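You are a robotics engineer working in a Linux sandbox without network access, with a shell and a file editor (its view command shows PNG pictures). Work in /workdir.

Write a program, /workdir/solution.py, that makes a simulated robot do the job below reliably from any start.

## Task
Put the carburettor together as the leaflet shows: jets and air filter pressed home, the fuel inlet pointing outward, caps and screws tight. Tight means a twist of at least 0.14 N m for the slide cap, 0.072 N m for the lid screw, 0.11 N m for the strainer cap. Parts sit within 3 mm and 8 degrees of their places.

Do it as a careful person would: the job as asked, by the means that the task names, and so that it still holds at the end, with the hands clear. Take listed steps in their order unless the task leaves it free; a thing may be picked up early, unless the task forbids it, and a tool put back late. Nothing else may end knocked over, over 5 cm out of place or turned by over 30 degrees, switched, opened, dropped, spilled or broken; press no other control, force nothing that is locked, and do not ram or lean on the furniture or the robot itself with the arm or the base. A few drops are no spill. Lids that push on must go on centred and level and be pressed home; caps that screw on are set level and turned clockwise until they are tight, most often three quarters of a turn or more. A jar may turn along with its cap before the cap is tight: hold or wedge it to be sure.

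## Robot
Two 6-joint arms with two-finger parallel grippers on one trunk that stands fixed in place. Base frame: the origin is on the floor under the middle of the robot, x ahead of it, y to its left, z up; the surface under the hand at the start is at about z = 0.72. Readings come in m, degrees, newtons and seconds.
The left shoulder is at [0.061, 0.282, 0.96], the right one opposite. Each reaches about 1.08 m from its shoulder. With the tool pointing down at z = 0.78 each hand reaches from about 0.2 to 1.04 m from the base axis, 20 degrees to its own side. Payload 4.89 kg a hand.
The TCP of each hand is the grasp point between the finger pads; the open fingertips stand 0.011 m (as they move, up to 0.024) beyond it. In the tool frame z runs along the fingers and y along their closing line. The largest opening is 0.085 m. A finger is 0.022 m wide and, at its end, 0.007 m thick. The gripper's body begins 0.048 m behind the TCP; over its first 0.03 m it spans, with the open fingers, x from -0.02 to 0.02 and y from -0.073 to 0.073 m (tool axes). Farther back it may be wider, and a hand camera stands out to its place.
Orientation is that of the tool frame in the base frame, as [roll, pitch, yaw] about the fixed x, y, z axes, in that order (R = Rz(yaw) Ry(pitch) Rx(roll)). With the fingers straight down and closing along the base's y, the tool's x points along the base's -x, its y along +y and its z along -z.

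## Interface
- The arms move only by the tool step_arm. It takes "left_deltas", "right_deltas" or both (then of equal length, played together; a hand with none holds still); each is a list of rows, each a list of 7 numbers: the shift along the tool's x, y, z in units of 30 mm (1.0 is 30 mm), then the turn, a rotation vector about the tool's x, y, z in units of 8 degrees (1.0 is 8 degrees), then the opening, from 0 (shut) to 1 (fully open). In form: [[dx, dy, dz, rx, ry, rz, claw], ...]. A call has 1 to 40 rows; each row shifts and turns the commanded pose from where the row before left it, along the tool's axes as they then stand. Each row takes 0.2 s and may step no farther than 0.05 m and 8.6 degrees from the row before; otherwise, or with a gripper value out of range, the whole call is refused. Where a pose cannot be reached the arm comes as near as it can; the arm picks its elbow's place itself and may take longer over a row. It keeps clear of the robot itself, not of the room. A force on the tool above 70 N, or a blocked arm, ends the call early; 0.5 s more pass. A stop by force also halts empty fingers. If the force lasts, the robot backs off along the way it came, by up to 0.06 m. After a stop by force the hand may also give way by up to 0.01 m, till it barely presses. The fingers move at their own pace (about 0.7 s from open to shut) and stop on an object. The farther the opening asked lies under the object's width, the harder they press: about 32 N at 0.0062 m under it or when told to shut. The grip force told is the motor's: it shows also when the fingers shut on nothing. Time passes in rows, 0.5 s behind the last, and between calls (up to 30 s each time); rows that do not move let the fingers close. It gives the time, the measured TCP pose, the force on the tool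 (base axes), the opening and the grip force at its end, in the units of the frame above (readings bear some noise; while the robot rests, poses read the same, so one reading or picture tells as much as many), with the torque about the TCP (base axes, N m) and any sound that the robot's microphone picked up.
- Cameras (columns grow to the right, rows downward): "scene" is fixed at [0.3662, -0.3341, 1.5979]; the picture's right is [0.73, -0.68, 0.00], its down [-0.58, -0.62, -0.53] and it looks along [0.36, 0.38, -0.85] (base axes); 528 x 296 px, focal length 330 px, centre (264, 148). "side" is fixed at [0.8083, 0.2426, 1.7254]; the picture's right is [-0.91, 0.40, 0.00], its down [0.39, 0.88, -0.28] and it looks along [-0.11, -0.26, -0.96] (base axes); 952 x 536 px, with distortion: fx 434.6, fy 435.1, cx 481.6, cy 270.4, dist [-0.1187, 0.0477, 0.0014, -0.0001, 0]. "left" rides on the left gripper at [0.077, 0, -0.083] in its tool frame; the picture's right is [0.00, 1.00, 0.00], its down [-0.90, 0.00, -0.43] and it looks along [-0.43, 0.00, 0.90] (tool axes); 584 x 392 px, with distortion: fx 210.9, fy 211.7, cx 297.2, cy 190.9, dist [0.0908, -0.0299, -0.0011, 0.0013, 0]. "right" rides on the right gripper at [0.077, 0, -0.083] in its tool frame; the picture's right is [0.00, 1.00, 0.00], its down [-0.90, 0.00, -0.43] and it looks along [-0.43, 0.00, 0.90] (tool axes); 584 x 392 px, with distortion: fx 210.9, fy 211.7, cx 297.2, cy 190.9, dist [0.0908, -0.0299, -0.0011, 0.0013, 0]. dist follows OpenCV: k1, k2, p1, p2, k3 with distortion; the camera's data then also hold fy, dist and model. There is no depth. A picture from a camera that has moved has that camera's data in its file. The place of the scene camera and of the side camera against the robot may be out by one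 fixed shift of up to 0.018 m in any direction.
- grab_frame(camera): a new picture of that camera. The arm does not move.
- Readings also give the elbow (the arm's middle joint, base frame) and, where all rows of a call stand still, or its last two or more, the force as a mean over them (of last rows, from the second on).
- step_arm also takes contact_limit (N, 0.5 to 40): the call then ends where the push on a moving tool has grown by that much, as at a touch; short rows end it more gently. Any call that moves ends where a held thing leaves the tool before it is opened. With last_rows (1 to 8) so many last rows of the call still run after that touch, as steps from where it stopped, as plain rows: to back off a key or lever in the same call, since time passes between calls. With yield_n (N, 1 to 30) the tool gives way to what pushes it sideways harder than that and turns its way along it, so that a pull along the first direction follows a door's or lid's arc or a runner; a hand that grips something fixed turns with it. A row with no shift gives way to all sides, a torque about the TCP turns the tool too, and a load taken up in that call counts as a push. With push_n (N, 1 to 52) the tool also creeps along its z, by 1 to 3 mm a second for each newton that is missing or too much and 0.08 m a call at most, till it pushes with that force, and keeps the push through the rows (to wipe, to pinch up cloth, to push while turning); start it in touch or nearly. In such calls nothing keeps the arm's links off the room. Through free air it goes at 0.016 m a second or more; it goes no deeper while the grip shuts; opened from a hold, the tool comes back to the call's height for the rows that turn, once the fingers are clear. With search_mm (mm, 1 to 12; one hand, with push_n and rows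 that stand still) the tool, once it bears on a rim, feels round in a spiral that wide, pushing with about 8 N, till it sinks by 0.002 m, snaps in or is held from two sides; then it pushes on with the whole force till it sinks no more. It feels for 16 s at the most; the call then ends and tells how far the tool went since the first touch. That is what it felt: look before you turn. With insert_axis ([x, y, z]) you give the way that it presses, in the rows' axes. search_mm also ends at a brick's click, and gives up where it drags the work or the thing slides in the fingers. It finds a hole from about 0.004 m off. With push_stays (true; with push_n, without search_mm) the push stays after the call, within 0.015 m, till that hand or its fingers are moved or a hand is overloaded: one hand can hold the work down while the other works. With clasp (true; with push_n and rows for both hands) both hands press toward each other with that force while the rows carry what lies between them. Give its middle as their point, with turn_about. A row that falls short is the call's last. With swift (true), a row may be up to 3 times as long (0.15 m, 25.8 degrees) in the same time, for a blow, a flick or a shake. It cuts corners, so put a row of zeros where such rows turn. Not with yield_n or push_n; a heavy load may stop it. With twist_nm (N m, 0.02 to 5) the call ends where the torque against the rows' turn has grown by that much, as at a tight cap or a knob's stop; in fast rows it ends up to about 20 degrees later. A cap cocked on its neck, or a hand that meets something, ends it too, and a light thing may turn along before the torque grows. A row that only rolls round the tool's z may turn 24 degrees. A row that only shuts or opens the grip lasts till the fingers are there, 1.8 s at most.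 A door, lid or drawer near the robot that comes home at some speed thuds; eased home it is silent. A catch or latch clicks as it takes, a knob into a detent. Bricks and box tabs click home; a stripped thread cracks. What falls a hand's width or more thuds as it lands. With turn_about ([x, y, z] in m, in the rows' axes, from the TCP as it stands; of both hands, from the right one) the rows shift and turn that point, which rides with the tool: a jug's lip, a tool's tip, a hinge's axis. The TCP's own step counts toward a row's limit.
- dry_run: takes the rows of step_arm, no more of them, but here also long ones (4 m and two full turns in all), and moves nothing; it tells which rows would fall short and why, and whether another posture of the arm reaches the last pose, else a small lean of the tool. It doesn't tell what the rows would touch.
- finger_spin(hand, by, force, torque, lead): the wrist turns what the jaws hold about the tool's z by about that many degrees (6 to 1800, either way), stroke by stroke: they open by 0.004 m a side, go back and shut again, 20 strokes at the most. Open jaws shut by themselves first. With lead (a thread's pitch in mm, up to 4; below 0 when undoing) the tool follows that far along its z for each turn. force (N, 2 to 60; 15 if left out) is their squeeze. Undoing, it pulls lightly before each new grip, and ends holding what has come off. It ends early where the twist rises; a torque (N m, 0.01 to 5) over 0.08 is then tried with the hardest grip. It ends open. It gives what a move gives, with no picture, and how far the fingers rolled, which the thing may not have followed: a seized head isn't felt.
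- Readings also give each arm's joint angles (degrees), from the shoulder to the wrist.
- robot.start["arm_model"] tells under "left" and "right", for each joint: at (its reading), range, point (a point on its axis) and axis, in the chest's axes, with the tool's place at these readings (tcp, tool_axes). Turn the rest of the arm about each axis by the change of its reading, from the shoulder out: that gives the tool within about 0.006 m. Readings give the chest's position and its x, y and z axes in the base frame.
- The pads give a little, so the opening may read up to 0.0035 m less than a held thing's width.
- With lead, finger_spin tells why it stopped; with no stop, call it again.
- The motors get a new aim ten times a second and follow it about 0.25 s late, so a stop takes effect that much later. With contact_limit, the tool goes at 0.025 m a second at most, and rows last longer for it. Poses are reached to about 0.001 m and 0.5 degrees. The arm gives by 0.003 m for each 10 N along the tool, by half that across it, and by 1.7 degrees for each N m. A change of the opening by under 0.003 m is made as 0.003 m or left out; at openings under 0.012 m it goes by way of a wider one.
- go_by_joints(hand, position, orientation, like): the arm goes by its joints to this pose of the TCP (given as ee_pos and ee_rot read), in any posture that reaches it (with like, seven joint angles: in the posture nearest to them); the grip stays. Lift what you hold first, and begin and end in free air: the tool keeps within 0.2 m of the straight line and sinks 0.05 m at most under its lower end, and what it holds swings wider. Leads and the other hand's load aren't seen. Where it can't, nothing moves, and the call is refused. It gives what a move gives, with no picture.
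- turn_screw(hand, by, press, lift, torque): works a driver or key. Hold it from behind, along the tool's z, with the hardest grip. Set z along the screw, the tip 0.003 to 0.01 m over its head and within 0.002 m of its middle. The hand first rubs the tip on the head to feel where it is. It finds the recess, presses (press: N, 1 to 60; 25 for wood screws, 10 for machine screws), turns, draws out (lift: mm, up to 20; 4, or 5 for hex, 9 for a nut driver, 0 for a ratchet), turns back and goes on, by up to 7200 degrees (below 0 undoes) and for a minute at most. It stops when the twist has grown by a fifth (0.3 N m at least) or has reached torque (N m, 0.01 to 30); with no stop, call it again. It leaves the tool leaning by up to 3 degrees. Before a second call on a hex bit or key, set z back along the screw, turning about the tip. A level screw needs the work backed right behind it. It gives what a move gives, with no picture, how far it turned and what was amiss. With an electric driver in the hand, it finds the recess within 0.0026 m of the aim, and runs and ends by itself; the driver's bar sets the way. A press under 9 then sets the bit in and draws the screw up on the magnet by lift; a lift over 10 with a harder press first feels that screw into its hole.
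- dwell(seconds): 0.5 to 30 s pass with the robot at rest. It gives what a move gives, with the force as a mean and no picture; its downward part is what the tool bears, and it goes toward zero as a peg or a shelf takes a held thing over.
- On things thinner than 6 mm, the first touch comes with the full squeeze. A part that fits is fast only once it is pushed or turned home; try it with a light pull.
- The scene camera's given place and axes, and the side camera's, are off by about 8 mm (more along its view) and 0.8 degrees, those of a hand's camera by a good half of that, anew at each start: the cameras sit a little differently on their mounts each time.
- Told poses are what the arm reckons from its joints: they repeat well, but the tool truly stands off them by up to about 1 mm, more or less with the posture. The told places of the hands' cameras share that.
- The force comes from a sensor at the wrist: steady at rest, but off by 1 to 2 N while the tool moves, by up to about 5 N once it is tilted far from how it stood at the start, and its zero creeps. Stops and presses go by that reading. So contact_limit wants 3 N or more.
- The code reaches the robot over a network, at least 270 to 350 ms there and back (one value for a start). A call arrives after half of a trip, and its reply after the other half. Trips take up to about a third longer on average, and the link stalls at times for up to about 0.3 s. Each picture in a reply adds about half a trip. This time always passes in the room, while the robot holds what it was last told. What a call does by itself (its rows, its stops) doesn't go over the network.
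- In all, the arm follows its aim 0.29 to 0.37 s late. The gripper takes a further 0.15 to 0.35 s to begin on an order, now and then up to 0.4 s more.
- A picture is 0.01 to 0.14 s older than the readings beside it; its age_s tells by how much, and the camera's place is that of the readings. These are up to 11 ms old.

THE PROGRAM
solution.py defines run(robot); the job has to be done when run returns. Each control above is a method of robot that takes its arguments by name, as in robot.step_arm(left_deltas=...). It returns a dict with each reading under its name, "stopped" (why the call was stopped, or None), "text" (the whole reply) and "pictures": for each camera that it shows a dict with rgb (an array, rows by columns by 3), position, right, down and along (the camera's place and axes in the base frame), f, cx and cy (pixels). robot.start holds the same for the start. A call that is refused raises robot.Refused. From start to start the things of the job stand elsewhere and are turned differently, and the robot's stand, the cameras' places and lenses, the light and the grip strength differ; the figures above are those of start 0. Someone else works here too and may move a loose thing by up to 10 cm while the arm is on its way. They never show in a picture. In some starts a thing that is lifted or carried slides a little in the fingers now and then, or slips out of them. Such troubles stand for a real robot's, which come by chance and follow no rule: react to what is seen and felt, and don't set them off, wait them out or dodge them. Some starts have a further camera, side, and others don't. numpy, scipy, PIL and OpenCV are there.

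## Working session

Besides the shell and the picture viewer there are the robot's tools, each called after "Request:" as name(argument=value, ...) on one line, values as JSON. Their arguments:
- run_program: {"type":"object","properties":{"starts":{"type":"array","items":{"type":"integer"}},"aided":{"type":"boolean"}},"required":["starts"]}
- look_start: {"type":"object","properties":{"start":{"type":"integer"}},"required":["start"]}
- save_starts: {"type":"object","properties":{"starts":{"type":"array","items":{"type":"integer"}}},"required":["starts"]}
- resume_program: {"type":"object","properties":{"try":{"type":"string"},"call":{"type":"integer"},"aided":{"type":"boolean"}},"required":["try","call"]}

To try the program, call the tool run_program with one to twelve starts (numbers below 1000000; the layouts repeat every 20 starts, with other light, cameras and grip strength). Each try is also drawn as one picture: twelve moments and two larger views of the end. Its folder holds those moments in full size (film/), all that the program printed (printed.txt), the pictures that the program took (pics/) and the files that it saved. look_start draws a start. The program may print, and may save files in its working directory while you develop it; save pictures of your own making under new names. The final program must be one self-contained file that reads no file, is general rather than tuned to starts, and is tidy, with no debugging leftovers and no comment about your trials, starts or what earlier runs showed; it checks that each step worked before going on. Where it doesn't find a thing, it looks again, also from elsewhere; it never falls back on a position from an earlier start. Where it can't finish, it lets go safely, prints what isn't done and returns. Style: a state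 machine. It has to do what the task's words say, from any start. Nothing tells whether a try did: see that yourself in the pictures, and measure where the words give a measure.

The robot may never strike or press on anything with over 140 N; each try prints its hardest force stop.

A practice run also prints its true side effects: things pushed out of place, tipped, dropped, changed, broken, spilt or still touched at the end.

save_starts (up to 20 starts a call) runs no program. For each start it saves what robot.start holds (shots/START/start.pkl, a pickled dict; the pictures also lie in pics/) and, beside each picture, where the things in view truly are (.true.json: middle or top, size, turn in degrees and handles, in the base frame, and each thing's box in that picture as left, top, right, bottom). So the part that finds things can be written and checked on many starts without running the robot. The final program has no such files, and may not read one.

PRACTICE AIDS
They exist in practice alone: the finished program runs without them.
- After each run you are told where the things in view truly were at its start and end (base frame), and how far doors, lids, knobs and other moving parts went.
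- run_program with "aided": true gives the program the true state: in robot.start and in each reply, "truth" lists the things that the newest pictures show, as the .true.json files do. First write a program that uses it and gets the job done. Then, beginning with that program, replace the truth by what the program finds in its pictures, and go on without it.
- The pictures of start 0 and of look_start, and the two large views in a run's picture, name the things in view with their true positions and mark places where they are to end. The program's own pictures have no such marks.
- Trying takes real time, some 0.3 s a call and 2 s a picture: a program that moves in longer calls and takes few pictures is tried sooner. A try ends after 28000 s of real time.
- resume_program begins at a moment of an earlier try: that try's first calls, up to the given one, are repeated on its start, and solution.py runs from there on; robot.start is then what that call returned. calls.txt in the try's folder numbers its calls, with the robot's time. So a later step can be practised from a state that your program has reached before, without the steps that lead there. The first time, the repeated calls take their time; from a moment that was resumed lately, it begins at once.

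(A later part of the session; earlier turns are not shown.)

```bash
cd /workdir && cat src/d_find.py src/f_parts.py
```

```text
# ---------------------------------------------------------------------------------- finding parts

# The tint of each colour against the wood: red less green, blue less green, and their spreads.
TINTS = np.float32([(0, 0, 9, 9), (0.15, -0.55, 0.22, 0.22), (-0.15, 0.29, 0.1, 0.15), (-0.11, 0.07, 0.08, 0.14),
                    (0.65, 0, 0.3, 0.25), (-0.45, 0, 0.2, 0.25), (0.02, -0.03, 0.07, 0.09), (-0.1, 0.1, 0.2, 0.25)])


def likeness(samples, colour):
    """How well samples of a view match a colour, from 0 to 1."""
    tint = TINTS[colour]
    off = (samples[..., 1:] / (samples[..., :1] + 0.05) - tint[..., :2]) / tint[..., 2:]
    return np.exp(-0.5 * dot(off, off))


class Ground:
    """The height of whatever loose parts may rest on, on a grid around the body."""

    CORNER, CELL, SIZE = np.array([-0.4, -0.56]), MM, (700, 1120)

    def __init__(self):
        self.heights = np.full(self.SIZE, -BOARD_THICKNESS)
        cells = np.moveaxis(np.indices(self.SIZE), 0, -1) * self.CELL + self.CORNER
        for piece in (BOARD, BODY.pieces[0], *(shape.pieces[0] for shape in FITTINGS)):
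            middle = np.full(self.SIZE + (1,), (piece.z0 + piece.z1) / 2)
            self.heights[piece.distance(np.concatenate([cells, middle], -1)) < 0] = piece.z1

    def under(self, points):
        index = np.int32(np.round((points[..., :2] - self.CORNER) / self.CELL))
        return self.heights[np.clip(index[..., 0], 0, self.SIZE[0] - 1), np.clip(index[..., 1], 0, self.SIZE[1] - 1)]

    def rest(self, shape, middles, axes):
        """The middles, in the body's frame, lowered or raised until the shape just touches."""
        skin = middles[:, None] + (shape.feelers - shape.middle) @ np.swapaxes(axes, 1, 2)
        return middles + np.max(self.under(skin) - skin[..., 2], 1)[:, None] * Z


def edge_fit(view, points, normals, colours, blur):
    """For outlines in many poses: how well each point lies on an edge of its colour, and whether it is in sight."""
    inward = normals * (-(1.4 + blur / 2) * length(view.pose.p - points[:, :1]) / view.focal[0])[..., None]
    pixels, inner = view.project(points), view.project(points + inward)
    x, y = np.moveaxis(unit(inner - pixels), -1, 0)
    grain = sample(view.grain(blur), pixels)
    edge = np.maximum(grain[..., 0] * (x * x - y * y) + grain[..., 1] * 2 * x * y, 0)
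    return edge * likeness(sample(view.soft, inner), colours) - 0.1, sample(view.clear, inner)


def resemblance(shape, middles, axes, views, blur=0):
    """For many poses at once, how much more of the shape's edges and colours the views show than chance would."""
    total, weights = np.zeros(len(middles)), 0.3
    for view in views:
        distance = length(view.pose.p - middles)
        toward = (view.pose.p - middles) / distance[:, None]
        local = np.einsum("nij,ni->nj", axes, toward)
        polar = np.minimum(angle(local, Z) // 10, 17)
        bearing = 0 if shape.is_round else np.round(np.degrees(np.arctan2(local[:, 1], local[:, 0])) / 20) % 18
        keys, which = np.unique(np.int32(polar * 18 + bearing), return_inverse=True)
        stock = [shape.stock_outline(divmod(int(key), 18)) for key in keys]
        points, normals, colours, extent = (np.stack(column)[which] for column in zip(*stock))
        placed = np.swapaxes(frame(axes[..., 2], toward + 1e-6 * X) if shape.is_round else axes, 1, 2)
        fit, seen = edge_fit(view, middles[:, None] + points @ placed, normals @ placed, colours, blur)
        nearness = 0.2 / distance.mean()
        total, weights = total + extent * nearness * np.mean(fit * seen, 1), weights + nearness * seen.mean()
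    return total / weights


def best_views(views, point, count=4):
    """The nearest views that show the point."""
    around = point + np.vstack([0 * Z, heading(np.arange(0, 360, 60)) * 8 * MM])
    showing = [view for view in views if np.sum(view.sees(around)) > 3]
    return sorted(showing, key=lambda view: length(view.pose.p - point))[:count]


def likely_spots(kind, views, room, count, around=None):
    """Places, in the body's frame, where the views agree that something of the part's colour stands."""
    xs, ys = np.arange(-0.36, 0.22, 3 * MM), np.arange(-0.48, 0.54, 3 * MM)
    if around:
        (x, y, _), radius = room.body.local(around[0]), around[1]
        xs, ys = (c + np.arange(-radius, radius, 3 * MM) for c in (x, y))
    cells = np.stack(np.broadcast_arrays(xs[:, None], ys, 0.0), -1)
    cells[..., 2] = GROUND.under(cells) + kind.spot_height
    points = room.body(cells)
    total, seen = np.zeros(cells.shape[:2]), np.zeros(cells.shape[:2])
    for view in views:
        marks = view.unusual * likeness(view.soft, kind.colour) * view.clear
        marks = cv2.GaussianBlur(marks, (0, 0), kind.shape.reach * 250)
        marks -= 0.7 * cv2.blur(marks, (int(kind.shape.reach * 4000),) * 2)
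        pixels = view.project(points)
        weight = sample(view.clear, pixels) * (0.2 / length(points - view.pose.p)) ** 4
        total, seen = total + weight * np.sqrt(np.maximum(sample(marks, pixels), 0)), seen + weight
    response = np.float32(total / (seen + 0.3))
    response[(room.leaflet.local(points)[..., 0] > 5 * MM) & (LEAFLET.distance(room.leaflet.local(points)) < 0.01)] = 0
    window = np.ones((2 * int(kind.shape.reach / (4 * MM)) + 1,) * 2, np.uint8)
    peaks = (response == cv2.dilate(response, window)) & (response > 0.1)
    return cells[peaks][np.argsort(-response[peaks])[:count]]


def attitudes(kind, on_edge):
    """Axes in which a part may come to rest; on an edge it may lean any way."""
    tilts = set(kind.tilts) | ({18, 36, 54, 72, 108, 126, 144} if on_edge else set())
    if not kind.shape.is_round:
        tilts = [tilt for tilt in tilts if tilt < 40]
    spins = [0] if kind.shape.is_round else range(0, 360, 15)
    return np.array([turn(heading(bearing), tilt) @ turn(Z, spin) for tilt in tilts for spin in spins
                     for bearing in np.arange(0, 360, 20 / max(np.sin(np.radians(tilt)), 0.05)
                                              * (1 if kind.shape.is_round else 1.5))])


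def match_at(kind, spot, views, room):
    """The best resting pose for the part near a spot, with its score."""
    shape, body = kind.shape, room.body
    views = best_views(views, body(spot))
    if len(views) < 2:
        return 0.0, None

    def scores(middles, axes, slack, using=views):
        middles = GROUND.rest(shape, middles, axes)
        blur = round(slack * view_scale * 2) / 2
        inside_leaflet = LEAFLET.distance(room.leaflet.local(body(middles))) < -3 * MM
        return middles, resemblance(shape, body(middles), body.R @ axes, using, blur) - inside_leaflet

    view_scale = views[0].focal[0] / length(views[0].pose.p - body(spot))
    surroundings = spot + heading(np.arange(0, 360, 20))[:, None] * np.linspace(0, shape.reach, 5)[:, None]
    on_edge = np.ptp(GROUND.under(surroundings)) > 0
    step = max(2 * MM, shape.reach / 6)
    shifts = np.array(list(itertools.product(range(-3, 4), range(-3, 4), [0]))) * step
    shifts, axes = shifts[length(shifts) < 3.2 * step], attitudes(kind, on_edge)
    middles, axes = np.tile(spot + shifts, (len(axes), 1)), np.repeat(axes, len(shifts), 0)
    score = np.concatenate([scores(middles[k:k + 2000], axes[k:k + 2000], step / 2, views[:2])[1]
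                            for k in range(0, len(axes), 2000)])
    best = np.argsort(-score)[:24]
    middles, axes = middles[best], axes[best]
    for shrink, survivors in ((1.0, 16), (0.7, 12), (0.5, 8), (0.35, 6), (0.25, 4), (0.18, 3), (0.12, 2), (0.08, 1)):
        brood = 240 // len(axes)
        jitter = RANDOM.normal(size=(len(axes) * brood, 6)) * shrink * (np.arange(len(axes) * brood) % brood > 0)[:, None]
        twist = Rotation.from_rotvec(jitter[:, 3:] * np.radians([8, 8, 8] if on_edge else [0, 0, 8]))
        axes = twist.as_matrix() @ np.repeat(axes, brood, 0)
        middles, score = scores(np.repeat(middles, brood, 0) + 0.6 * step * jitter[:, :3], axes,
                                max(shrink - 0.25, 0) * step / 2)
        best = score.reshape(-1, brood).argmax(1) + np.arange(0, len(score), brood)
        best = best[np.argsort(-score[best])[:survivors]]
        middles, axes, score = middles[best], axes[best], score[best]
    return score[0], Solid(shape, body * Pose(middles[0] - axes[0] @ shape.middle, axes[0]))


def slipped(solid, tool, views, outlines, extent):
    """The best of many guesses at how a part has slid or swivelled between the pads."""
    pivot = tool((finger_reach(0) - 5 * MM) * Z)
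    usual = np.array([4 * MM, 0.6 * MM, 4 * MM, min(0.17, 5 * MM / solid.shape.reach)])
    steps = np.zeros((1, 4))
    for shrink, blur, survivors in ((extent, 2, 30), (0.4, 1.5, 20), (0.25, 1, 10), (0.15, 0.5, 5), (0.08, 0, 1)):
        steps = np.repeat(steps, 600 // len(steps), 0)
        steps = np.vstack([np.zeros(4), steps + RANDOM.normal(size=steps.shape) * usual * shrink])
        turns = Rotation.from_rotvec(steps[:, 3:] * tool.R[:, 1]).as_matrix().swapaxes(1, 2)
        shifts = pivot + steps[:, :3] @ tool.R.T
        merit = -0.02 * np.minimum(length(steps / usual * 4), 3)
        for view, outline in zip(views, outlines):
            if len(outline.points) > 5:
                points = (solid.pose(outline.points) - pivot) @ turns + shifts[:, None]
                merit += edge_fit(view, points, outline.normals @ solid.pose.R.T @ turns, outline.inner, blur)[0].mean(1)
        best = np.argsort(-merit)[:survivors]
        steps, moved = steps[best], Pose(shifts[best[0]], turns[best[0]].T) * Pose(-pivot) * solid.pose
    return Solid(solid.shape, moved)


def track(solid, tool, views, screens):
    """Finds a held part again, trusting that it sits as before unless the views say otherwise."""
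    outlines = [visible_outline(view, solid, screens) for view in views]
    outlines = [outline[::len(outline.points) // 80 + 1] for outline in outlines]
    guesses = [solid] + [slipped(solid, tool, views, outlines, extent) for extent in (0.4, 1.0, 1.8)]
    fits = [refine(guess, views, spread(1, 0.4), screens, (2, 1.5, 1.2, 1.2)) for guess in guesses]
    return max(fits, key=lambda fit: fit[1] - min(0.1, 0.02 * length(fit[0].skin - solid.skin).max() / MM))


def openness(solid, views):
    """Above zero where the views show the rim of the solid's bore, below zero where they ought to but do not."""
    piece, evidence = solid.shape.pieces[0], 0.0
    ring, normals, _ = piece.loops(MM)[1]
    outward = solid.pose.axis * (1 if piece.mouths[0] == piece.z1 else -1)
    points = solid.pose(ring + piece.mouths[0] * Z)
    for view in views:
        if angle(outward, view.pose.p - points[0]) < 70 and view.sees(points).all():
            pixels, across = view.across(points, normals @ solid.pose.R.T)
            steps = [sample(view.soft, pixels + k * across) for k in (-1.5, -0.5, 0.5, 1.5)]
            evidence += np.median(np.max([contrast(a, b) for a, b in zip(steps, steps[2:])], 0)) - 0.2
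    return evidence


def find_leaflet(views, guess):
    """Slides and turns the leaflet on the bench until its foot and sides lie on the steps in brightness."""
    def merit(pose, rim, inward):
        points, total = pose(np.stack([rim + step * MM * inward for step in (2, -2, -10)])), 0.0
        for view in views:
            pixels = view.project(points)
            light, seen = sample(view.soft, pixels)[..., 0] + 0.05, sample(view.clear, pixels).min(0)
            total += np.sum(seen * np.clip(np.log(light[0] / light[1:].max(0)), -0.1, 0.4))
        return total

    half = LEAFLET.size[1]
    foot = np.linspace(-0.7 * half * Y, 0.7 * half * Y, 40)
    sides = np.vstack([np.linspace(0.01 * Z, 0.2 * Z, 20) + side * half * Y for side in (-1, 1)])
    for shift, degrees, count in ((3 * MM, 1.5, 14), (0.7 * MM, 0.3, 4)):
        guess = max((guess.nudged(np.r_[i * shift, 0, 0, 0, 0, np.radians(j * degrees)])
                     for i, j in itertools.product(range(-count, count + 1), repeat=2)),
                    key=lambda pose: merit(pose, foot, Z))
    return max((guess.shifted(guess.R[:, 1] * shift) for shift in np.arange(-0.08, 0.08, 2 * MM)),
               key=lambda pose: merit(pose, sides, -np.sign(sides) * Y))


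def find(kind, views, room, around=None, count=8):
    """The best match for a kind of part in the views, with its score."""
    found = [match_at(kind, spot, views, room) for spot in likely_spots(kind, views, room, count, around)]
    score, solid = max((match for match in found if match[1]), default=(0.0, None),
                       key=lambda match: match[0] * 0.7 ** kind.doubts(match[1].middle))
    if solid and kind.shape in (SLIDE, STRAINER_CAP):
        solid = max(solid, solid.flipped(), key=lambda way: openness(way, best_views(views, solid.middle)))
    if solid and kind.two_ended and solid.pose.axis[2] < 0:
        solid = solid.flipped()
    return score, solid


GROUND = Ground()


# -------------------------------------------------------------------------------- parts and grips

SCREW_TRAVEL = 4 * MM
STROKE = 145
DROP, PRESS, CAP, FLANGE, TOOL = "drop", "press", "cap", "flange", "tool"
READY, PASSING, ROUGH = "ready", "passing", "rough"
PAD = 11 * MM


@dataclass(eq=False)
class Part:
    """A loose thing: how it looks, how it is gripped and where it belongs. Heights count from its foot."""
    name: str
    shape: Shape
    colour: int             # the colour that first gives it away
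    spot_height: float      # how high that colour stands over the ground
    tilts: tuple            # how it may rest on flat ground, in degrees from upright
    top: tuple              # for the grip from above: where the fingertips end, and its width there
    stem: tuple             # for the grip that passes it on: where the fingers end, and its width there
    belly: tuple            # where it is easiest to take, and its width there
    fit: str                # how it is secured
    seat: tuple             # where its foot belongs, in the body's frame
    entry: float            # how high its foot is as it first meets the carburettor
    release: float          # how high its foot is as the fingers let go
    crown: float            # how high a fingertip is that touches it once it is home
    torque: float = 0.0     # the twist that it is tightened to
    two_ended: bool = False
    solid: Solid = None     # where it was last seen
    holder: "Hand" = None
    placed: bool = False    # let go of on its seat, but not yet checked
    done: bool = False
    tight: bool = False
    false_leads: list = field(default_factory=list)     # places where it was sought in vain

    def __post_init__(self):
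        for name in ("spot_height", "top", "stem", "belly", "seat", "entry", "release", "crown"):
            setattr(self, name, np.multiply(getattr(self, name), MM))

    def doubts(self, point):
        """How often it was sought in vain at this point."""
        return sum(length(point - lead) < 0.012 for lead in self.false_leads)


def make_parts():
    """The parts in the leaflet's order."""
    screws = [Part(f"{side} lid screw", SCREW, GREY, 4, (80, 180), (13.8, 8.7), (10.5, 4), (16, 8.7),
                   DROP, (x, 54, 71), 80, 70.5, 89, 0.18) for side, x in (("near", -30), ("far", 30))]
    return [
        Part("throttle slide", SLIDE, BRASS, 16, (0, 90, 180), (26, 19), (23, 19), (18, 19),
             DROP, (0, 0, 42), 85.5, 61, 85.5),
        Part("spring", SPRING, GREY, 12, (0, 90), (22, 11), (20, 11), (16, 11),
             DROP, (0, 0, 56), 85.5, 65, 88, two_ended=True),
        Part("slide cap", SLIDE_CAP, GREY, 12, (0, 146), (4, 34), (6, 34), (7, 34),
             CAP, (0, 0, 78), 88, 81, 100, 0.2),
        Part("main jet", MAIN_JET, BRASS, 5, (84,), (26, 11), (20.5, 5.3), (30, 11),
             PRESS, (14, -34, 41.5), 64.5, 48, 78.4),
        Part("idle jet", IDLE_JET, BRASS, 4, (90,), (18.5, 8), (13.5, 4), (22.5, 8),
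             PRESS, (-14, -34, 49.5), 64.5, 55, 78.4),
        Part("float", FLOAT, CREAM, 20, (0, 90), (16, 30), (13, 30), (12, 30),
             DROP, (0, 54, 40), 76.8, 62.5, 74),
        Part("gasket", GASKET, RED, 8, (0,), (-5, 48), (0, 48), (0, 48),
             FLANGE, (0, 54, 73.3), 78.5, 78.8, 76.8, two_ended=True),
        Part("lid", LID, GREY, 8, (0,), (23.5, 18), (0, 48), (28, 18),
             FLANGE, (0, 54, 74.8), 76.8, 74.8, 106.8),
        *screws,
        Part("screwdriver", SCREWDRIVER, GREEN, 22, (86.5,), (170, 32), (162, 32), (155, 32),
             TOOL, (0, 0, 0), 89, 89, 0),
        Part("strainer", STRAINER, CREAM, 12, (0, 90), (13, 12), (10, 12), (10, 12),
             DROP, (0, 54, 94), 106.8, 96, 114, two_ended=True),
        Part("strainer cap", STRAINER_CAP, BRASS, 12, (0, 90, 180), (8, 26), (6, 26), (9.5, 26),
             CAP, (0, 54, 99.4), 106.8, 102.4, 118.4, 0.16),
        Part("air filter", FILTER, GREY, 40, (0, 90), (30, 56), (26, 56), (28, 56),
             PRESS, (-52, 0, 61.5), 72.3, 65, 104.5)]


@dataclass
class Grip:
    """A way to take a part: what it serves, the tool's pose and the widths shut and open."""
    purpose: str
    pose: Pose
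    width: float
    cost: float = 0.0
    opening: float = 0.0
    grounded: bool = False


def tips_at(point, axes, width):
    """The tool pose that puts the middle between the fingertips at a point."""
    return Pose(point - finger_reach(width) * axes[:, 2], axes)


def ready_grips(part, solid):
    """Grips along the part's axis, with which it can be fitted; the deeper, the better."""
    height, width = part.top
    if part.shape is GASKET:
        ways = itertools.product((-20, 20, 160, 200), (-5 * MM, 5 * MM), [0])
    else:
        ways = itertools.product(range(0, 360, 90 if part.fit == TOOL else 15), [0], (0, 0.15, 0.3))
    for spin, shift, shallower in ways:
        along = solid.pose.R @ heading(spin)
        point = solid.pose((height + shallower * (part.shape.skin[:, 2].max() - height)) * Z) + shift * along
        yield Grip(READY, tips_at(point, frame(-solid.pose.axis, along), width), width, 7 * shallower)


def foot_grips(part, solid):
    """Grips on the foot of a part that stands on its head."""
    height, width = part.stem
    for spin in range(0, 360, 15):
        axes = frame(solid.pose.axis, solid.pose.R @ heading(spin))
        yield Grip(PASSING, tips_at(solid.pose(min(height, 12 * MM) * Z), axes, width), width)


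def return_grips(part, solid):
    """Grips across the screwdriver's handle, from the side that lay upward."""
    height, width = part.stem
    for forward, flip in itertools.product((0, 5, 10, 15), (1, -1)):
        axes = frame(-solid.pose.R[:, 0], flip * solid.pose.axis)
        point = solid.pose((height - PAD - forward * MM) * Z) + axes[:, 2] * width / 3
        yield Grip(PASSING, tips_at(point, axes, width), width, forward / 10)


def crosswise(axis, leans, pitches):
    """Tool axes, near to straight down, whose fingers close across an axis; each with its lean and pitch."""
    level = unit(np.cross(Z, axis + 1e-6 * X))
    for lean, pitch, flip in itertools.product(leans, pitches, (1, -1)):
        closing = flip * turn(axis, lean) @ level
        pointing = turn(closing, pitch) @ unit(dot(Z, closing) * closing - Z)
        yield frame(pointing, np.cross(closing, pointing)), lean, pitch


def sunk(grip, room, deepest):
    """Pushes a grip along the fingers as far as the ground allows, and tells how far that is."""
    fingers = np.vstack([gripper(width).skin for width in (grip.width, grip.width + 10 * MM)])
    fingers = fingers[fingers[:, 2] > 0]
    depth = min(deepest, (room.headroom(grip.pose(fingers)) - 0.3 * MM) / -grip.pose.axis[2])
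    grip.pose, grip.grounded = grip.pose.shifted(depth * grip.pose.axis), depth < deepest
    return depth


def stem_grips(part, solid, room):
    """Grips across a lying part that leave its head free for the other hand."""
    height, width = part.stem
    axis = solid.pose.axis
    for axes, lean, pitch in crosswise(axis, (0, 8, -8, 16, -16, 26, -26), (0, 8, -8, 16, -16, 26, -26, 38, -38)):
        rise = -dot(axis, axes[:, 2])
        if abs(rise) < 0.3:
            edge = solid.pose((height - 12 * MM * max(rise, 0) - 3 * MM * abs(rise)) * Z)
            grip = Grip(PASSING, tips_at(edge - PAD * np.sign(dot(axis, axes[:, 0])) * axes[:, 0], axes, width), width)
            depth = sunk(grip, room, width / 3 + 3 * MM)
            depth = min(depth, depth - 6 * MM * rise)
            grip.cost = (abs(lean) + abs(pitch)) / 16 + 3 * abs(rise) + 2 * max(2 - depth / MM, 0)
            if depth > 0.9 * MM:
                yield grip


def rough_grips(part, solid, room):
    """Any grips that will do to lift a part out of an awkward place."""
    height, width = part.belly
    axis, extent = solid.pose.axis, np.ptp(part.shape.skin[:, 2])
    ways = [(axes, solid.pose(height * Z), width, abs(lean) + abs(pitch))
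            for axes, lean, pitch in crosswise(axis, (0, 12, -12, 24, -24), (0, 15, -15))]
    if abs(axis[2]) < 0.3 and extent < 0.06:
        ways += [(frame(turn(axis, lean) @ -Z, flip * np.cross(axis, Z)), solid.middle, extent, 20 + abs(lean))
                 for lean in (0, 15, -15) for flip in (1, -1)]
    for (axes, point, width, slant), shift in itertools.product(ways, (0, 4, -4, 7.5, -7.5)):
        grip = Grip(ROUGH, tips_at(point + shift * MM * axes[:, 0], axes, width), width, slant / 16 + abs(shift) / 5)
        if sunk(grip, room, 5 * MM) > 1.5 * MM:
            yield grip


def lies_between(grip, solid):
    """Whether the pads would close on the part at the expected width and on nothing wider."""
    x, y, z = grip.pose.local(solid.skin).T
    between = (np.abs(x) < PAD) & (z < finger_reach(grip.width))
    return between.any() and np.abs(y[between]).max() < grip.width / 2 + 2.2 * MM


def best_grip(hand, part, grips):
    """The grip with the most room around it, and how wide to open for it; None if there is no room."""
    best, best_merit = None, -np.inf
    checkers = {}
    for grip in sorted(grips, key=lambda grip: grip.cost):
        if best_merit >= 8 - grip.cost:
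            break
        if not lies_between(grip, part.solid):
            continue
        for slack in (12 * MM, 8 * MM, 5 * MM):
            opening = min(grip.width + slack, FULL_OPENING)
            if opening not in checkers:
                checkers[opening] = hand.checker([part], opening, floor=not grip.grounded)
            spare = min(checkers[opening](grip.pose.shifted(-back * grip.pose.axis)) for back in (0, 0.015, 0.04))
            merit = min(spare / MM, 5) + slack / (4 * MM) - grip.cost
            if spare > 0.6 * MM and merit > best_merit:
                best, best_merit, grip.opening = grip, merit, opening
            if spare > 5 * MM or spare < -5 * MM:
                break
    return best
```

```bash
cd /workdir && cat src/e_arm.py
```

```text
# ------------------------------------------------------------------------------------ arms and room

UPPER_ARM, FOREARM, WRIST_OFFSET, WRIST_LINK, HAND_LENGTH = 0.425, 0.392, 0.134, 0.0998, 0.2422
CAMERA = np.array([0.077, 0.0, -0.083])
FULL_OPENING = 0.085
STIFFNESS = 2500.0


def down(yaw):
    """Tool axes with the fingers straight down; at yaw 0 the camera is on the robot's side."""
    return frame(-Z, -heading(yaw))


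class Room:
    """All that the arms must keep clear of, placed from the carburettor body."""

    def __init__(self, parts):
        self.body = self.leaflet = None
        self.parts = parts

    def solids(self, skip=()):
        fixed = [Solid(shape, self.body) for shape in [BODY] + FITTINGS]
        return fixed + [part.solid for part in self.parts if part.solid and not part.holder and part not in skip]

    def cloud(self, skip=()):
        return np.vstack([solid.skin for solid in self.solids(skip)])

    def floor_gap(self, points):
        local = self.body.local(points)
        return np.min([piece.distance(local) for piece in (BOARD, BENCH, BODY.pieces[0])], 0)

    def furniture_gap(self, points):
        local = self.body.local(points)
        return np.minimum(np.min([piece.distance(local) for piece in (WALL, *CLUTTER)], 0),
                          LEAFLET.distance(self.leaflet.local(points)))

    def height(self, point):
        """How high a point is over the board."""
        return self.body.local(point)[..., 2]

    def headroom(self, points):
        """How far the points may sink before one of them meets the ground."""
        local = self.body.local(points)
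        return min(np.min(local[:, 2] - GROUND.under(local + 1.5 * MM * side)) for side in (X, -X, Y, -Y))


class Hand:
    """One arm: its readings, its kinematics, collision-free travel and its camera."""

    def __init__(self, robot, side, room):
        self.robot, self.side, self.room = robot, side, room
        self.sign = 1 if side == "left" else -1
        self.shoulder = np.add(robot.start["chest position"], robot.start["arm_model"][side]["point"][0])
        self.other = None
        self.mount, self.wood, self.offset = Pose(), np.array([150.0, 115.0, 75.0]), np.zeros(3)
        self.load, self.grip, self.lost, self.snapped = None, None, False, False
        self.read(robot.start)
        self.aim, self.opening = self.pose, FULL_OPENING

    def read(self, reply):
        """Takes over a reply's readings; offset makes both arms agree on where the body is."""
        side = self.side
        axes = Rotation.from_euler("xyz", reply[side + "_ee_rot"], degrees=True).as_matrix()
        self.pose = Pose(reply[side + "_ee_pos"] + self.offset, axes)
        self.force, self.moment = np.array(reply[side + "_wrist_force"]), np.array(reply[side + "_moment"])
        self.width, self.reply = reply[side + "_gripper_width"], reply
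        return reply

    def shift_frame(self, by):
        self.offset, self.aim, self.pose = self.offset + by, self.aim.shifted(by), self.pose.shifted(by)

    @property
    def fingers(self):
        return Solid(gripper(self.width), self.pose)

    @property
    def tips(self):
        return self.pose(finger_reach(self.width) * Z)

    @property
    def held(self):
        return Solid(self.load.shape, self.pose * self.load.pose)

    def hold(self, solid):
        self.load = Solid(solid.shape, self.pose.inverse() * solid.pose)

    # Kinematics

    def wrist_axes(self, p, pointing):
        """The arm's heading, its sideways axis and the middle wrist axis for a tool place and direction."""
        x, y, _ = p - HAND_LENGTH * pointing - self.shoulder
        ahead = heading(np.degrees(np.arctan2(y, x) + self.sign * np.arcsin(WRIST_OFFSET / max(np.hypot(x, y), 0.14))))
        sideways = np.cross(Z, ahead)
        return ahead, sideways, unit(np.cross(pointing, sideways))

    def roll(self, pose):
        """The last joint's angle, counted anticlockwise as seen from the wrist."""
        zero = -self.wrist_axes(pose.p, pose.axis)[2]
        return np.degrees(np.arctan2(dot(np.cross(zero, pose.R[:, 0]), -pose.axis), dot(zero, pose.R[:, 0])))

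    def rolled(self, p, pointing, roll):
        return Pose(p, turn(-pointing, roll) @ frame(pointing, -self.wrist_axes(p, pointing)[2]))

    def links(self, pose):
        """Balls (x, y, z, radius) that fill the arm at this tool pose; None where it cannot be reached."""
        ahead, sideways, middle = self.wrist_axes(pose.p, pose.axis)
        wrist = pose.p - HAND_LENGTH * pose.axis
        bend = wrist - WRIST_LINK * middle
        out, up = dot(bend - self.shoulder, ahead), bend[2] - self.shoulder[2]
        cosine = (out ** 2 + up ** 2 - UPPER_ARM ** 2 - FOREARM ** 2) / (2 * UPPER_ARM * FOREARM)
        if not -0.85 < cosine < 0.97 or abs(self.roll(pose)) > 168 or abs(dot(sideways, pose.axis)) > 0.93:
            return None
        elbow_angle = np.arccos(cosine)
        lean = np.arctan2(out, up) - np.arctan2(FOREARM * np.sin(elbow_angle), UPPER_ARM + FOREARM * cosine)
        pitch = np.degrees(lean + elbow_angle - np.arctan2(dot(middle, ahead), middle[2])) + 90
        if not 10 < pitch < 230:
            return None
        outward = self.sign * sideways
        elbow = self.shoulder + UPPER_ARM * (np.sin(lean) * ahead + np.cos(lean) * Z)
        knuckle = bend + WRIST_OFFSET * outward
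        bones = [(self.shoulder - 0.138 * outward, elbow - 0.138 * outward, 0.065, 6), (elbow, knuckle, 0.05, 8),
                 (knuckle + 0.008 * outward, bend, 0.052, 4), (bend - 0.015 * middle, wrist, 0.052, 3),
                 (wrist - 0.015 * pose.axis, wrist + 0.09 * pose.axis, 0.05, 4)]
        return np.vstack([np.c_[np.linspace(a, b, n), np.full(n, radius)] for a, b, radius, n in bones])

    def checker(self, skip=(), width=None, floor=True, carrying=True, rival_pose=None, meeting=False):
        """A function that tells how much room a tool pose has to spare, up to 2 cm; below zero is none."""
        room, other, shape = self.room, self.other, gripper(self.width if width is None else width)
        cloud, rival_pose = room.cloud(skip), rival_pose or other.pose
        rival_arm, rival_hand = other.links(rival_pose), rival_pose(gripper(other.width).skin)
        if other.load and not meeting:
            rival_hand = np.vstack([rival_hand, rival_pose(other.load.skin)])

        def spare(pose):
            balls = self.links(pose)
            if balls is None:
                return -1.0
            centres, radii, skin = balls[:, :3], balls[:, 3], pose(shape.skin)
            gaps = [0.02, np.min(np.minimum(room.furniture_gap(centres), room.floor_gap(centres)) - radii) - 8 * MM,
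                    room.furniture_gap(skin).min() - 2 * MM,
                    room.floor_gap(skin if floor else skin[shape.skin[:, 2] < -0.01]).min(),
                    np.min(length(skin[::4, None] - centres[6:14]) - radii[6:14]) - 0.02,
                    np.min(length(rival_hand[::9, None] - centres) - radii) - 0.02,
                    shape.gap_to(pose.local(rival_hand)) - (0 if meeting else 8 * MM)]
            if rival_arm is not None:
                gaps += [np.min(length(centres[:, None] - rival_arm[:, :3]) - radii[:, None] - rival_arm[:, 3]) - 0.025,
                         np.min(shape.distance(pose.local(rival_arm[:, :3])) - rival_arm[:, 3]) - 0.02]
            if min(gaps) < -0.02:
                return min(gaps)
            gaps.append(shape.gap_to(pose.local(cloud)))
            low = balls[room.height(centres) - radii < 0.15]
            if len(low):
                gaps.append(np.min(length(cloud[::15, None] - low[:, :3]) - low[:, 3]) - 8 * MM)
            if self.load and carrying:
                carried = Solid(self.load.shape, pose * self.load.pose)
                gaps += [room.floor_gap(carried.skin[::3]).min(), room.furniture_gap(carried.skin[::3]).min(),
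                         carried.shape.gap_to(carried.pose.local(cloud)),
                         carried.shape.gap_to(carried.pose.local(rival_hand))]
            return min(gaps)

        return spare

    # Motion

    def leg(self, start, goal, step=0.035, degrees=7.0):
        """Poses along a straight line on which the wrist rolls the way that its joint allows."""
        rolls, tip = (self.roll(start), self.roll(goal)), angle(start.axis, goal.axis)
        count = int(max(1, length(goal.p - start.p) / step + 1, (tip + abs(rolls[1] - rolls[0])) / degrees + 1))
        while True:
            poses = [start] + [self.rolled(start.p + t * (goal.p - start.p),
                                           turn(np.cross(start.axis, goal.axis), t * tip) @ start.axis,
                                           rolls[0] + t * (rolls[1] - rolls[0]))
                                for t in np.arange(1, count + 1) / count]
            if max(length(a.step_to(b)[3:]) for a, b in zip(poses, poses[1:])) < np.radians(degrees + 1):
                return poses[1:]
            count += 1 + count // 4

    def routes(self, start, goal):
        """Ways from one pose to another as lists of corners, the shorter ones first."""
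        yield [goal]
        for height, drawn, back in itertools.product((0.15, 0.19, 0.25, 0.33, 0.4), (0.0, 0.08), (0.0, 0.06, 0.15)):
            ends = [pose.shifted(-drawn * pose.axis) for pose in (start, goal)]
            over = [pose.shifted(max(height - self.room.height(pose.p), 0) * (Z - back / height * X)) for pose in ends]
            middle = self.rolled((over[0].p + over[1].p) / 2 - back * X, -Z, (self.roll(start) + self.roll(goal)) / 2)
            for between in ([], [middle]):
                yield [ends[0], over[0], *between, over[1], ends[1], goal]

    def plan(self, goal):
        spare = self.checker()
        at_start, at_goal = spare(self.aim), spare(goal)
        if at_goal < 0:
            return None
        for corners in self.routes(self.aim, goal):
            def is_clear(pose):
                allowed = min(0.012, at_start + 0.15 * length(pose.p - self.aim.p) - 1.5 * MM,
                              at_goal + 0.15 * length(pose.p - goal.p) - 1.5 * MM)
                return spare(pose) >= allowed

            if all(map(is_clear, corners)) and all(
                    is_clear(pose) for a, b in zip([self.aim] + corners, corners) for pose in self.leg(a, b, 0.015, 8)):
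                return corners
        return None

    def send(self, poses, rest=2, **options):
        """Plays the poses as rows, then rests; returns why the robot stopped short, if it did."""
        rows = []
        for pose in poses:
            step = self.aim.inverse() * pose
            rows.append([*(step.p / 0.03), *(Rotation.from_matrix(step.R).as_rotvec(degrees=True) / 8)])
            self.aim = pose
        rows = [[float(v) for v in (*row, self.opening / FULL_OPENING)] for row in rows + [[0] * 6] * rest]
        for first in range(0, len(rows), 40):
            reply = self.read(self.robot.step_arm(**{self.side + "_deltas": rows[first:first + 40]}, **options))
            self.snapped = self.snapped or "heard: snap" in reply["text"]
            if reply["stopped"]:
                self.aim, self.lost = self.pose, self.lost or "left the tool" in reply["stopped"]
                return reply["stopped"]
        return None

    def follow(self, corners, tolerance=0.7 * MM):
        """Moves through free air and makes up for what the arm is off at the end."""
        poses, start = [], self.aim
        for corner in corners:
            if length(start.step_to(corner)) > 1e-4:
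                leg = self.leg(start, corner)
                poses += leg[:-1] + self.leg(([start] + leg)[-2], corner, 0.012) + [corner]
            start = corner
        stopped = self.send(poses)
        for attempt in range(4):
            error = self.pose.step_to(corners[-1])
            if stopped or length(error[:3]) > 0.03:
                self.aim = self.pose
                raise Trouble(f"the {self.side} arm did not get through: {stopped or 'it fell short'}")
            if attempt == 3 or length(error[:3]) < tolerance and length(error[3:]) < np.radians(0.4):
                break
            self.aim = self.pose
            stopped = self.send(self.leg(self.aim, corners[-1]))

    def travel(self, goal, tolerance=0.7 * MM, approach=0.0):
        """Goes to the goal by a clear way; if it can, the last stretch runs along the fingers."""
        corners = self.plan(goal.shifted(-approach * goal.axis)) or self.plan(goal)
        if corners is None:
            raise Trouble(f"no clear way for the {self.side} arm")
        self.follow(corners + [goal], tolerance)

    def slide(self, by, step=0.01, **options):
        """A straight move without planning, for use close to the work."""
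        count = int(length(by) / step) + 1
        return self.send([self.aim.shifted(np.multiply(by, (k + 1) / count)) for k in range(count)], **options)

    def feel(self, by, force=4.0, step=0.004):
        """A slow straight move that ends at a touch; tells whether there was one."""
        return self.slide(by, step, contact_limit=force) is not None

    def search(self, force, radius=3):
        """Feels round for the hole that the held part bears beside, and pushes it in."""
        self.send([], 6, push_n=force, search_mm=radius, insert_axis=[float(v) for v in -self.aim.R[2]])
        self.aim = self.pose

    def twist(self, degrees, step=20, **options):
        """Rolls the tool clockwise as seen from the wrist."""
        count = int(abs(degrees) / step) + 1
        return self.send([self.aim * Pose(R=turn(Z, degrees * (k + 1) / count)) for k in range(count)], **options)

    def set_opening(self, width):
        width = float(np.clip(width, 0, FULL_OPENING))
        if width != self.opening:
            self.opening = width
            self.send([], 3)

    def park(self):
        place = Pose((0.38, 0.32 * self.sign, 1.04), down(0))
        if length(self.pose.step_to(place)) > 0.03:
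            self.travel(place, 0.02)

    # Looking

    def view(self, picture):
        return View(dict(picture, position=picture["position"] + self.offset), self.mount, self.wood, self.pose, self.width)

    def snap(self):
        return self.view(self.robot.grab_frame(camera=self.side)["pictures"][self.side])

    def look(self, poses, margin=0.01):
        """Takes a picture from the first of the poses that can be reached safely."""
        spare = self.checker()
        for pose in itertools.islice((pose for pose in poses if spare(pose) >= margin), 12):
            corners = self.plan(pose)
            if corners:
                self.follow(corners, 0.01)
                return self.snap()
        return None

    def look_at(self, points, directions, skip=()):
        """Takes a close picture of the points, from an early one of the directions if the view is open."""
        target, options = points.mean(0), []
        farther = max(length(points - target).max() - 0.05, 0)
        screens = self.room.solids(skip) + [self.other.fingers, Solid(LEAFLET_SHAPE, self.room.leaflet)]
        for rank, toward in enumerate(directions):
            hidden = np.any([screen.hides(target + 0.15 * toward, points) for screen in screens], 0).mean()
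            for distance, bearing, off_axis in itertools.product((0.13, 0.15, 0.18, 0.22), range(1, 360, 30), (0, 12, 24)):
                axes = frame(-toward, heading(bearing)) @ turn(Y, off_axis)
                pose = Pose(target + (distance + farther) * toward - axes @ CAMERA, axes)
                cost = (distance / 0.02 + max(angle(pose.axis, -Z) - 20, 0) / 15 + abs(off_axis - 12) / 24
                        + abs(self.roll(pose) - self.roll(self.aim)) / 120 + rank / 3 + 6 * hidden)
                options.append((cost, pose))
        return self.look(pose for _, pose in sorted(options, key=lambda option: option[0]))
```

```bash
cd /workdir && cat src/g_skills.py
```

```text
# ----------------------------------------------------------------------------------------- skills

def slant(bearing, elevation):
    return np.cos(np.radians(elevation)) * heading(bearing) + np.sin(np.radians(elevation)) * Z


def bearing_of(v):
    return np.degrees(np.arctan2(v[1], v[0]))


def look_around(hand, solid, skip):
    """Close pictures of a spot from three sides."""
    hand.set_opening(FULL_OPENING)
    points = solid.pose(solid.shape.feelers[:16])
    first = -1 if hand.roll(hand.aim) < 0 else 1
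    views = [hand.look_at(points, [slant(180 + first * (roll + off), elevation)
                                   for off, elevation in ((0, 56), (25, 56), (-25, 56), (0, 70), (50, 66), (-50, 66))], skip)
             for roll in (105, 0, -105)]
    return [view for view in views if view]


def sharpen(solid, views, room, screens):
    """Refines a resting part's pose; on flat ground only its place and heading are in doubt."""
    levels = GROUND.under(room.body.local(solid.skin))
    borne = GROUND.under(room.body.local(solid.middle) + 3 * MM * heading(np.arange(0, 360, 90))).min() == levels.max()
    upright = Z * np.sign(solid.pose.axis[2])
    flat = np.ptp(levels) == 0
    if borne and angle(solid.pose.axis, upright) < 7:
        level = swing(solid.pose.axis, upright) @ solid.pose.R
        solid, flat = fallen(Solid(solid.shape, Pose(solid.middle - level @ solid.shape.middle, level)), room), True
    freedom = np.r_[1.5 * MM, 1.5 * MM, 0.5 * MM, np.radians([0.2, 0.2, 4])] if flat else spread(1.5, 4)
    return refine(solid, views, freedom, screens, (3, 3, 2, 2, 1.5, 1.2))


def shut(hand, part, grip, solid):
    """Closes the fingers on the part and makes sure that they have it."""
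    hand.set_opening(grip.width - 2.5 * MM if part.shape is GASKET else 0.0)
    hand.send([], 2)
    least = grip.width - (1.9 * MM if part.shape is GASKET else min(3.5 * MM, grip.width / 2))
    if not least < hand.width < grip.width + (5 if grip.purpose == ROUGH else 2.5) * MM:
        found = hand.width
        hand.set_opening(grip.opening)
        hand.slide(-0.03 * hand.pose.axis)
        raise Trouble(f"the fingers shut to {found / MM:.1f} mm, not on the {part.name}")
    hand.load, hand.grip, hand.lost = Solid(part.shape, grip.pose.inverse() * solid.pose), grip, False
    part.holder = hand


def let_go(hand, part, slack):
    """Opens the fingers by the slack and draws them well off the part."""
    if part.holder is hand:
        part.solid, part.holder = hand.held, None
    depth, hand.load = finger_reach(0) - hand.load.skin[:, 2].min(), None
    hand.set_opening(max(hand.grip.width, hand.width - MM) + slack)
    hand.slide(-(depth + 0.02) * hand.pose.axis)


def fallen(solid, room):
    """The solid on the ground straight under where it is."""
    return Solid(solid.shape, solid.pose.shifted(-room.headroom(solid.skin) * Z))


def stand_off(grip, solid, gap):
    """The grip's pose, drawn back until the fingertips are so far from the part."""
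    depth = finger_reach(grip.width) - grip.pose.local(solid.skin)[:, 2].min()
    return grip.pose.shifted(-(depth + gap) * grip.pose.axis)


def pick_up(hand, part, grip):
    room, solid = hand.room, part.solid
    hand.set_opening(grip.opening)
    hand.travel(stand_off(grip, solid, 0.012), 0.5 * MM, 0.04)
    view = hand.snap()
    seen, share = refine(solid, [view], spread(1, 1), room.solids([part]))
    note("pre-grasp", share, length(seen.middle - solid.middle) / MM, views=[view], solid=seen)
    if (share < 0.4 or length(seen.middle - solid.middle) > 3 * MM) and not part.doubts(solid.middle):
        hand.slide(-0.04 * hand.pose.axis)
        raise Trouble(f"the {part.name} is no longer where it was")
    way = grip.pose.p - hand.pose.p
    overshoot = 2.5 * MM if grip.grounded else 0.0
    touched = hand.feel(grip.pose.axis * (dot(way, grip.pose.axis) + overshoot))
    short = dot(grip.pose.p - hand.pose.p, grip.pose.axis)
    note("approach", touched, short / MM)
    if touched and short > 2 * MM:
        hand.slide(-0.03 * hand.pose.axis)
        raise Trouble(f"the fingers met something over the {part.name}")
    if touched:
        hand.slide(-grip.pose.axis * (0.3 * MM + finger_reach(grip.width) - finger_reach(grip.opening)))
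    shut(hand, part, grip, solid)
    if hand.slide(0.03 * Z):
        raise Trouble(f"the {part.name} did not come up")


def passing_room(giver, grip):
    """How much room the taker's fingers have beside the giver's."""
    taker = Solid(gripper(grip.opening), grip.pose)
    return min(a.shape.gap_to(a.pose.local(b.skin)) for a, b in ((taker, giver.fingers), (giver.fingers, taker)))


def passing_grips(giver, grips):
    """The grips that keep clear of the giver's fingers; those that close across the giver's cost least."""
    for grip in grips:
        grip.opening = grip.width + 9 * MM
        spare = passing_room(giver, grip)
        grip.cost += 2 * abs(dot(grip.pose.R[:, 1], giver.pose.R[:, 1])) - min(spare / MM, 2)
        if spare > 0 and lies_between(grip, giver.held):
            yield grip


def meeting_pose(giver, grips):
    """A pose for the giver, with both hands near to straight down, at which the taker can come to the part."""
    taker, room, options = giver.other, giver.room, []
    for grip in sorted(grips, key=lambda grip: grip.cost)[:8]:
        relative = giver.pose.inverse() * grip.pose
        between = frame(Z - relative.axis, (0.6, 0.8, 0.1))
        for bearing, elevation, spin in itertools.product((0, 25, -25, 50, -50), (0, 15, -15, 35, -35), range(0, 360, 15)):
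            axes = frame(slant(bearing - 90 * giver.sign, elevation), Z) @ turn(Z, spin) @ between.T
            lean = max(angle(axes[:, 2], -Z), angle(axes @ relative.axis, -Z))
            options.append((lean / 10 + abs(bearing) / 40 + grip.cost, axes, relative, grip))
    giver_spare = giver.checker()
    for _, axes, relative, grip in sorted(options, key=lambda option: option[0])[:1500]:
        for place in itertools.product((-0.14, -0.06), (-0.03,), (0.14, 0.2, 0.28)):
            pose = Pose(room.body(place), axes)
            takes = [pose * relative * Pose(-back * Z) for back in (0, 0.06)]
            if any(hand.links(p) is None or abs(hand.roll(p)) > 150 for hand, p in ((giver, pose), *zip([taker] * 2, takes))):
                continue
            taker_spare = taker.checker(width=grip.opening, rival_pose=pose, meeting=True)
            if giver_spare(pose) > 0.015 and taker_spare(takes[0]) > 0 and taker_spare(takes[1]) > 0.015:
                return pose, pose * relative
    raise Trouble("the hands cannot meet")


def pass_on(giver, part, make_grips):
    """The other hand takes the part over, with one of the grips that make_grips offers."""
    taker = giver.other
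    taker.park()
    pose, planned = meeting_pose(giver, list(passing_grips(giver, make_grips(part, giver.held))))
    giver.travel(pose)
    taker.set_opening(0.05)
    waiting = stand_off(Grip(READY, planned, part.top[1]), giver.held, 0.022)
    across = giver.pose.R[:, 1] * np.sign(dot(giver.pose.R[:, 1], Z - X))
    views = [taker.look_at(planned(finger_reach(0) * Z)[None],
                           [unit(side * across - ahead * planned.axis) for side in (1, -1) for ahead in (0.6, 0.9, 1.3)]),
             taker.look([waiting * Pose(-back * Z, turn(Z, roll)) for back in (0, 0.02) for roll in (0, 15, -15)], 0.005)]
    views = [view for view in views if view]
    seen, share = track(giver.held, giver.pose, views, [giver.fingers])
    note("passing", len(views), share, giver.held.pose.step_to(seen.pose), views=views, solid=seen)
    if len(views) < 2 or share < 0.25:
        raise Trouble(f"the {part.name} does not show in the fingers")
    giver.hold(seen)
    grips = [grip for grip in passing_grips(giver, make_grips(part, seen))
             if taker.checker(width=grip.opening, meeting=True)(grip.pose) > 0]
    if not grips:
        raise Trouble(f"the {part.name} has slid too far into the fingers")
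    grip = min(grips, key=lambda grip: grip.cost + length(planned.step_to(grip.pose)[3:]) * 2)
    taker.set_opening(grip.opening)
    taker.follow([stand_off(grip, seen, 0.008)], 0.4 * MM)
    touched = taker.feel(grip.pose.axis * dot(grip.pose.p - taker.pose.p, grip.pose.axis))
    note("taker", touched, taker.pose.local(grip.pose.p) / MM)
    if touched and length(grip.pose.p - taker.pose.p) > 1.5 * MM:
        taker.slide(-0.03 * taker.pose.axis)
        raise Trouble("the hands met too soon")
    shut(taker, part, grip, seen)
    let_go(giver, part, 12 * MM)
    giver.park()


def free_spots(room, part):
    """Places on the board with nothing near them, the handiest first."""
    spots = room.body(np.array(list(itertools.product(range(-100, 71, 10), range(-320, 321, 10), [0]))) * MM)
    cloud = room.cloud([part])[::7]
    spare = np.array([length((cloud - spot)[:, :2]).min() for spot in spots]) - part.shape.reach
    spare[BODY.pieces[0].distance(room.body.local(spots) + 4 * MM * Z) < 0.02] = 0
    return spots[np.argsort(length(spots - part.holder.tips) / 15 - np.minimum(spare, 0.035))]


def set_down(hand, part, poses):
    """Lowers the part to the ground in the first of the tool poses that has room, and lets go."""
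    spare = hand.checker(width=hand.width + 10 * MM, carrying=False)
    for pose in poses:
        lowest = hand.room.headroom(pose(np.vstack([hand.load.skin, gripper(hand.width).skin])))
        pose = pose.shifted((0.012 - lowest) * Z)
        if spare(pose) > 6 * MM and hand.plan(pose):
            hand.travel(pose)
            hand.feel(-0.016 * Z)
            let_go(hand, part, 10 * MM)
            return
    raise Trouble(f"there is no room to put the {part.name} down")


def put_down(part):
    """Sets the part down on a free spot of the board, as it is held."""
    hand = part.holder
    hand.other.park()
    set_down(hand, part, (Pose(spot - axes @ hand.load.middle, axes) for spot in free_spots(hand.room, part)[:12]
                          for axes in (turn(Z, yaw) @ hand.pose.R for yaw in (0, 45, -45, 90, -90, 180))))


def over_seat(room, part, height, spin):
    """The part's pose on its seat's axis, with its foot at this height."""
    return room.body * Pose((*part.seat[:2], height), turn(Z, spin))


def fitting_spin(hand, part, load):
    """Of the ways round in which the part may go in, the one that suits the hand best, and what it costs."""
    spare = hand.checker([part], hand.grip.width + 5 * MM if hand.load else part.top[1] + 5 * MM, carrying=False)
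    options = [(np.inf, 0)]
    for spin in range(0, 360, 15 if part.shape.is_round else 180 if part.two_ended else 360):
        pose = over_seat(hand.room, part, part.release + 4 * MM, spin) * load.inverse()
        room_left = min(spare(pose), spare(pose.shifted(0.03 * Z)))
        if room_left > 0.5 * MM:
            awkward = abs(hand.roll(pose) - STROKE) if part.fit == CAP else angle(pose.R[:, 0], hand.sign * Y - X)
            options.append((max(4 - room_left / MM, 0) + awkward / 60, spin))
    return min(options)[::-1]


def measure_held(hand, part):
    """Finds the held part against the body, with the hand's own camera and from the side with the other."""
    room, other = hand.room, hand.other
    foot = hand.held.skin[np.argsort(hand.held.skin[:, 2])[:150:10]]
    side = bearing_of(hand.pose.R[:, 1] * np.sign(dot(hand.pose.R[:, 1], other.sign * Y - 0.8 * X)))
    other.set_opening(FULL_OPENING)
    views = [hand.snap(), other.look_at(foot, [slant(side + off, elevation) for elevation in (28, 40)
                                               for off in (0, 20, -20, 40, -40, 180, 60, -60)])]
    screens = [hand.fingers, *(solid for solid in room.solids() if solid.shape not in FITTINGS)]
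    views = [register(view, room.body, [hand.held] + [s for s in screens if s.shape is not BODY]) for view in views if view]
    seen, share = track(hand.held, hand.pose, views, screens)
    note("held", len(views), share, hand.held.pose.step_to(seen.pose), views=views, solid=seen)
    if share < 0.25:
        raise Trouble(f"the {part.name} does not show in the fingers")
    hand.hold(seen)


def look_on_body(hand, part):
    """Measures a part that sits on the carburettor; gives its place and the share of its edges that showed."""
    room = hand.room
    screens = room.solids([part])
    views = [register(view, room.body, [part.solid] + [s for s in screens if s.shape is not BODY])
             for view in look_around(hand, part.solid, [part])]
    seen, share = refine(part.solid, views, spread(1, 2), screens, (4, 3, 2, 2, 1.5, 1.2))
    note("seated", len(views), share, views=views, solid=seen)
    return seen, share


def fingers_over(hand, point, width, skip):
    """An upright tool pose with the fingertips at the point, turned to where there is most room."""
    spare = hand.checker(skip, width)
    poses = [tips_at(point, down(yaw), width) for yaw in range(0, 360, 15)]
    return max(poses, key=lambda pose: min(spare(pose.shifted(3 * MM * Z)) / MM, 3)
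               - abs(hand.roll(pose) - hand.roll(hand.aim)) / 90)


def touch(hand, point, skip=(), force=0.0, above=0.014):
    """Comes down on a point with the shut fingers, and presses if asked; gives how far over it they stop."""
    hand.set_opening(0.0)
    hand.travel(fingers_over(hand, point, 0.0, skip).shifted(above * Z), approach=0.02)
    hand.feel(-(above + 6 * MM) * Z)
    first = hand.tips[2] - point[2]
    if force and abs(first) < 6 * MM:
        hand.feel(-(max(first, 0) + force / STIFFNESS + 4 * MM) * Z, force, 0.002)
    excess = hand.tips[2] - point[2]
    note("touch", first / MM, excess / MM, hand.force)
    hand.slide(0.03 * Z)
    return excess


def press_on(hand, part, force=0.0):
    """How much too high the part's top stands after a touch or a press."""
    return touch(hand, hand.room.body((*part.seat[:2], part.crown)), [part], force, max(part.entry - part.seat[2], 0.014))


def tighten(hand, torque, idle, push):
    """Turns clockwise in small steps until the wrist feels the torque; tells whether it did."""
    for _ in range(min(14, int(hand.roll(hand.aim) + 170) // 5)):
        hand.twist(5, push_n=push)
        note("twist", hand.moment[2] - idle, hand.room.height(hand.tips) / MM)
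        if hand.moment[2] - idle >= torque:
            return True
    return False
```

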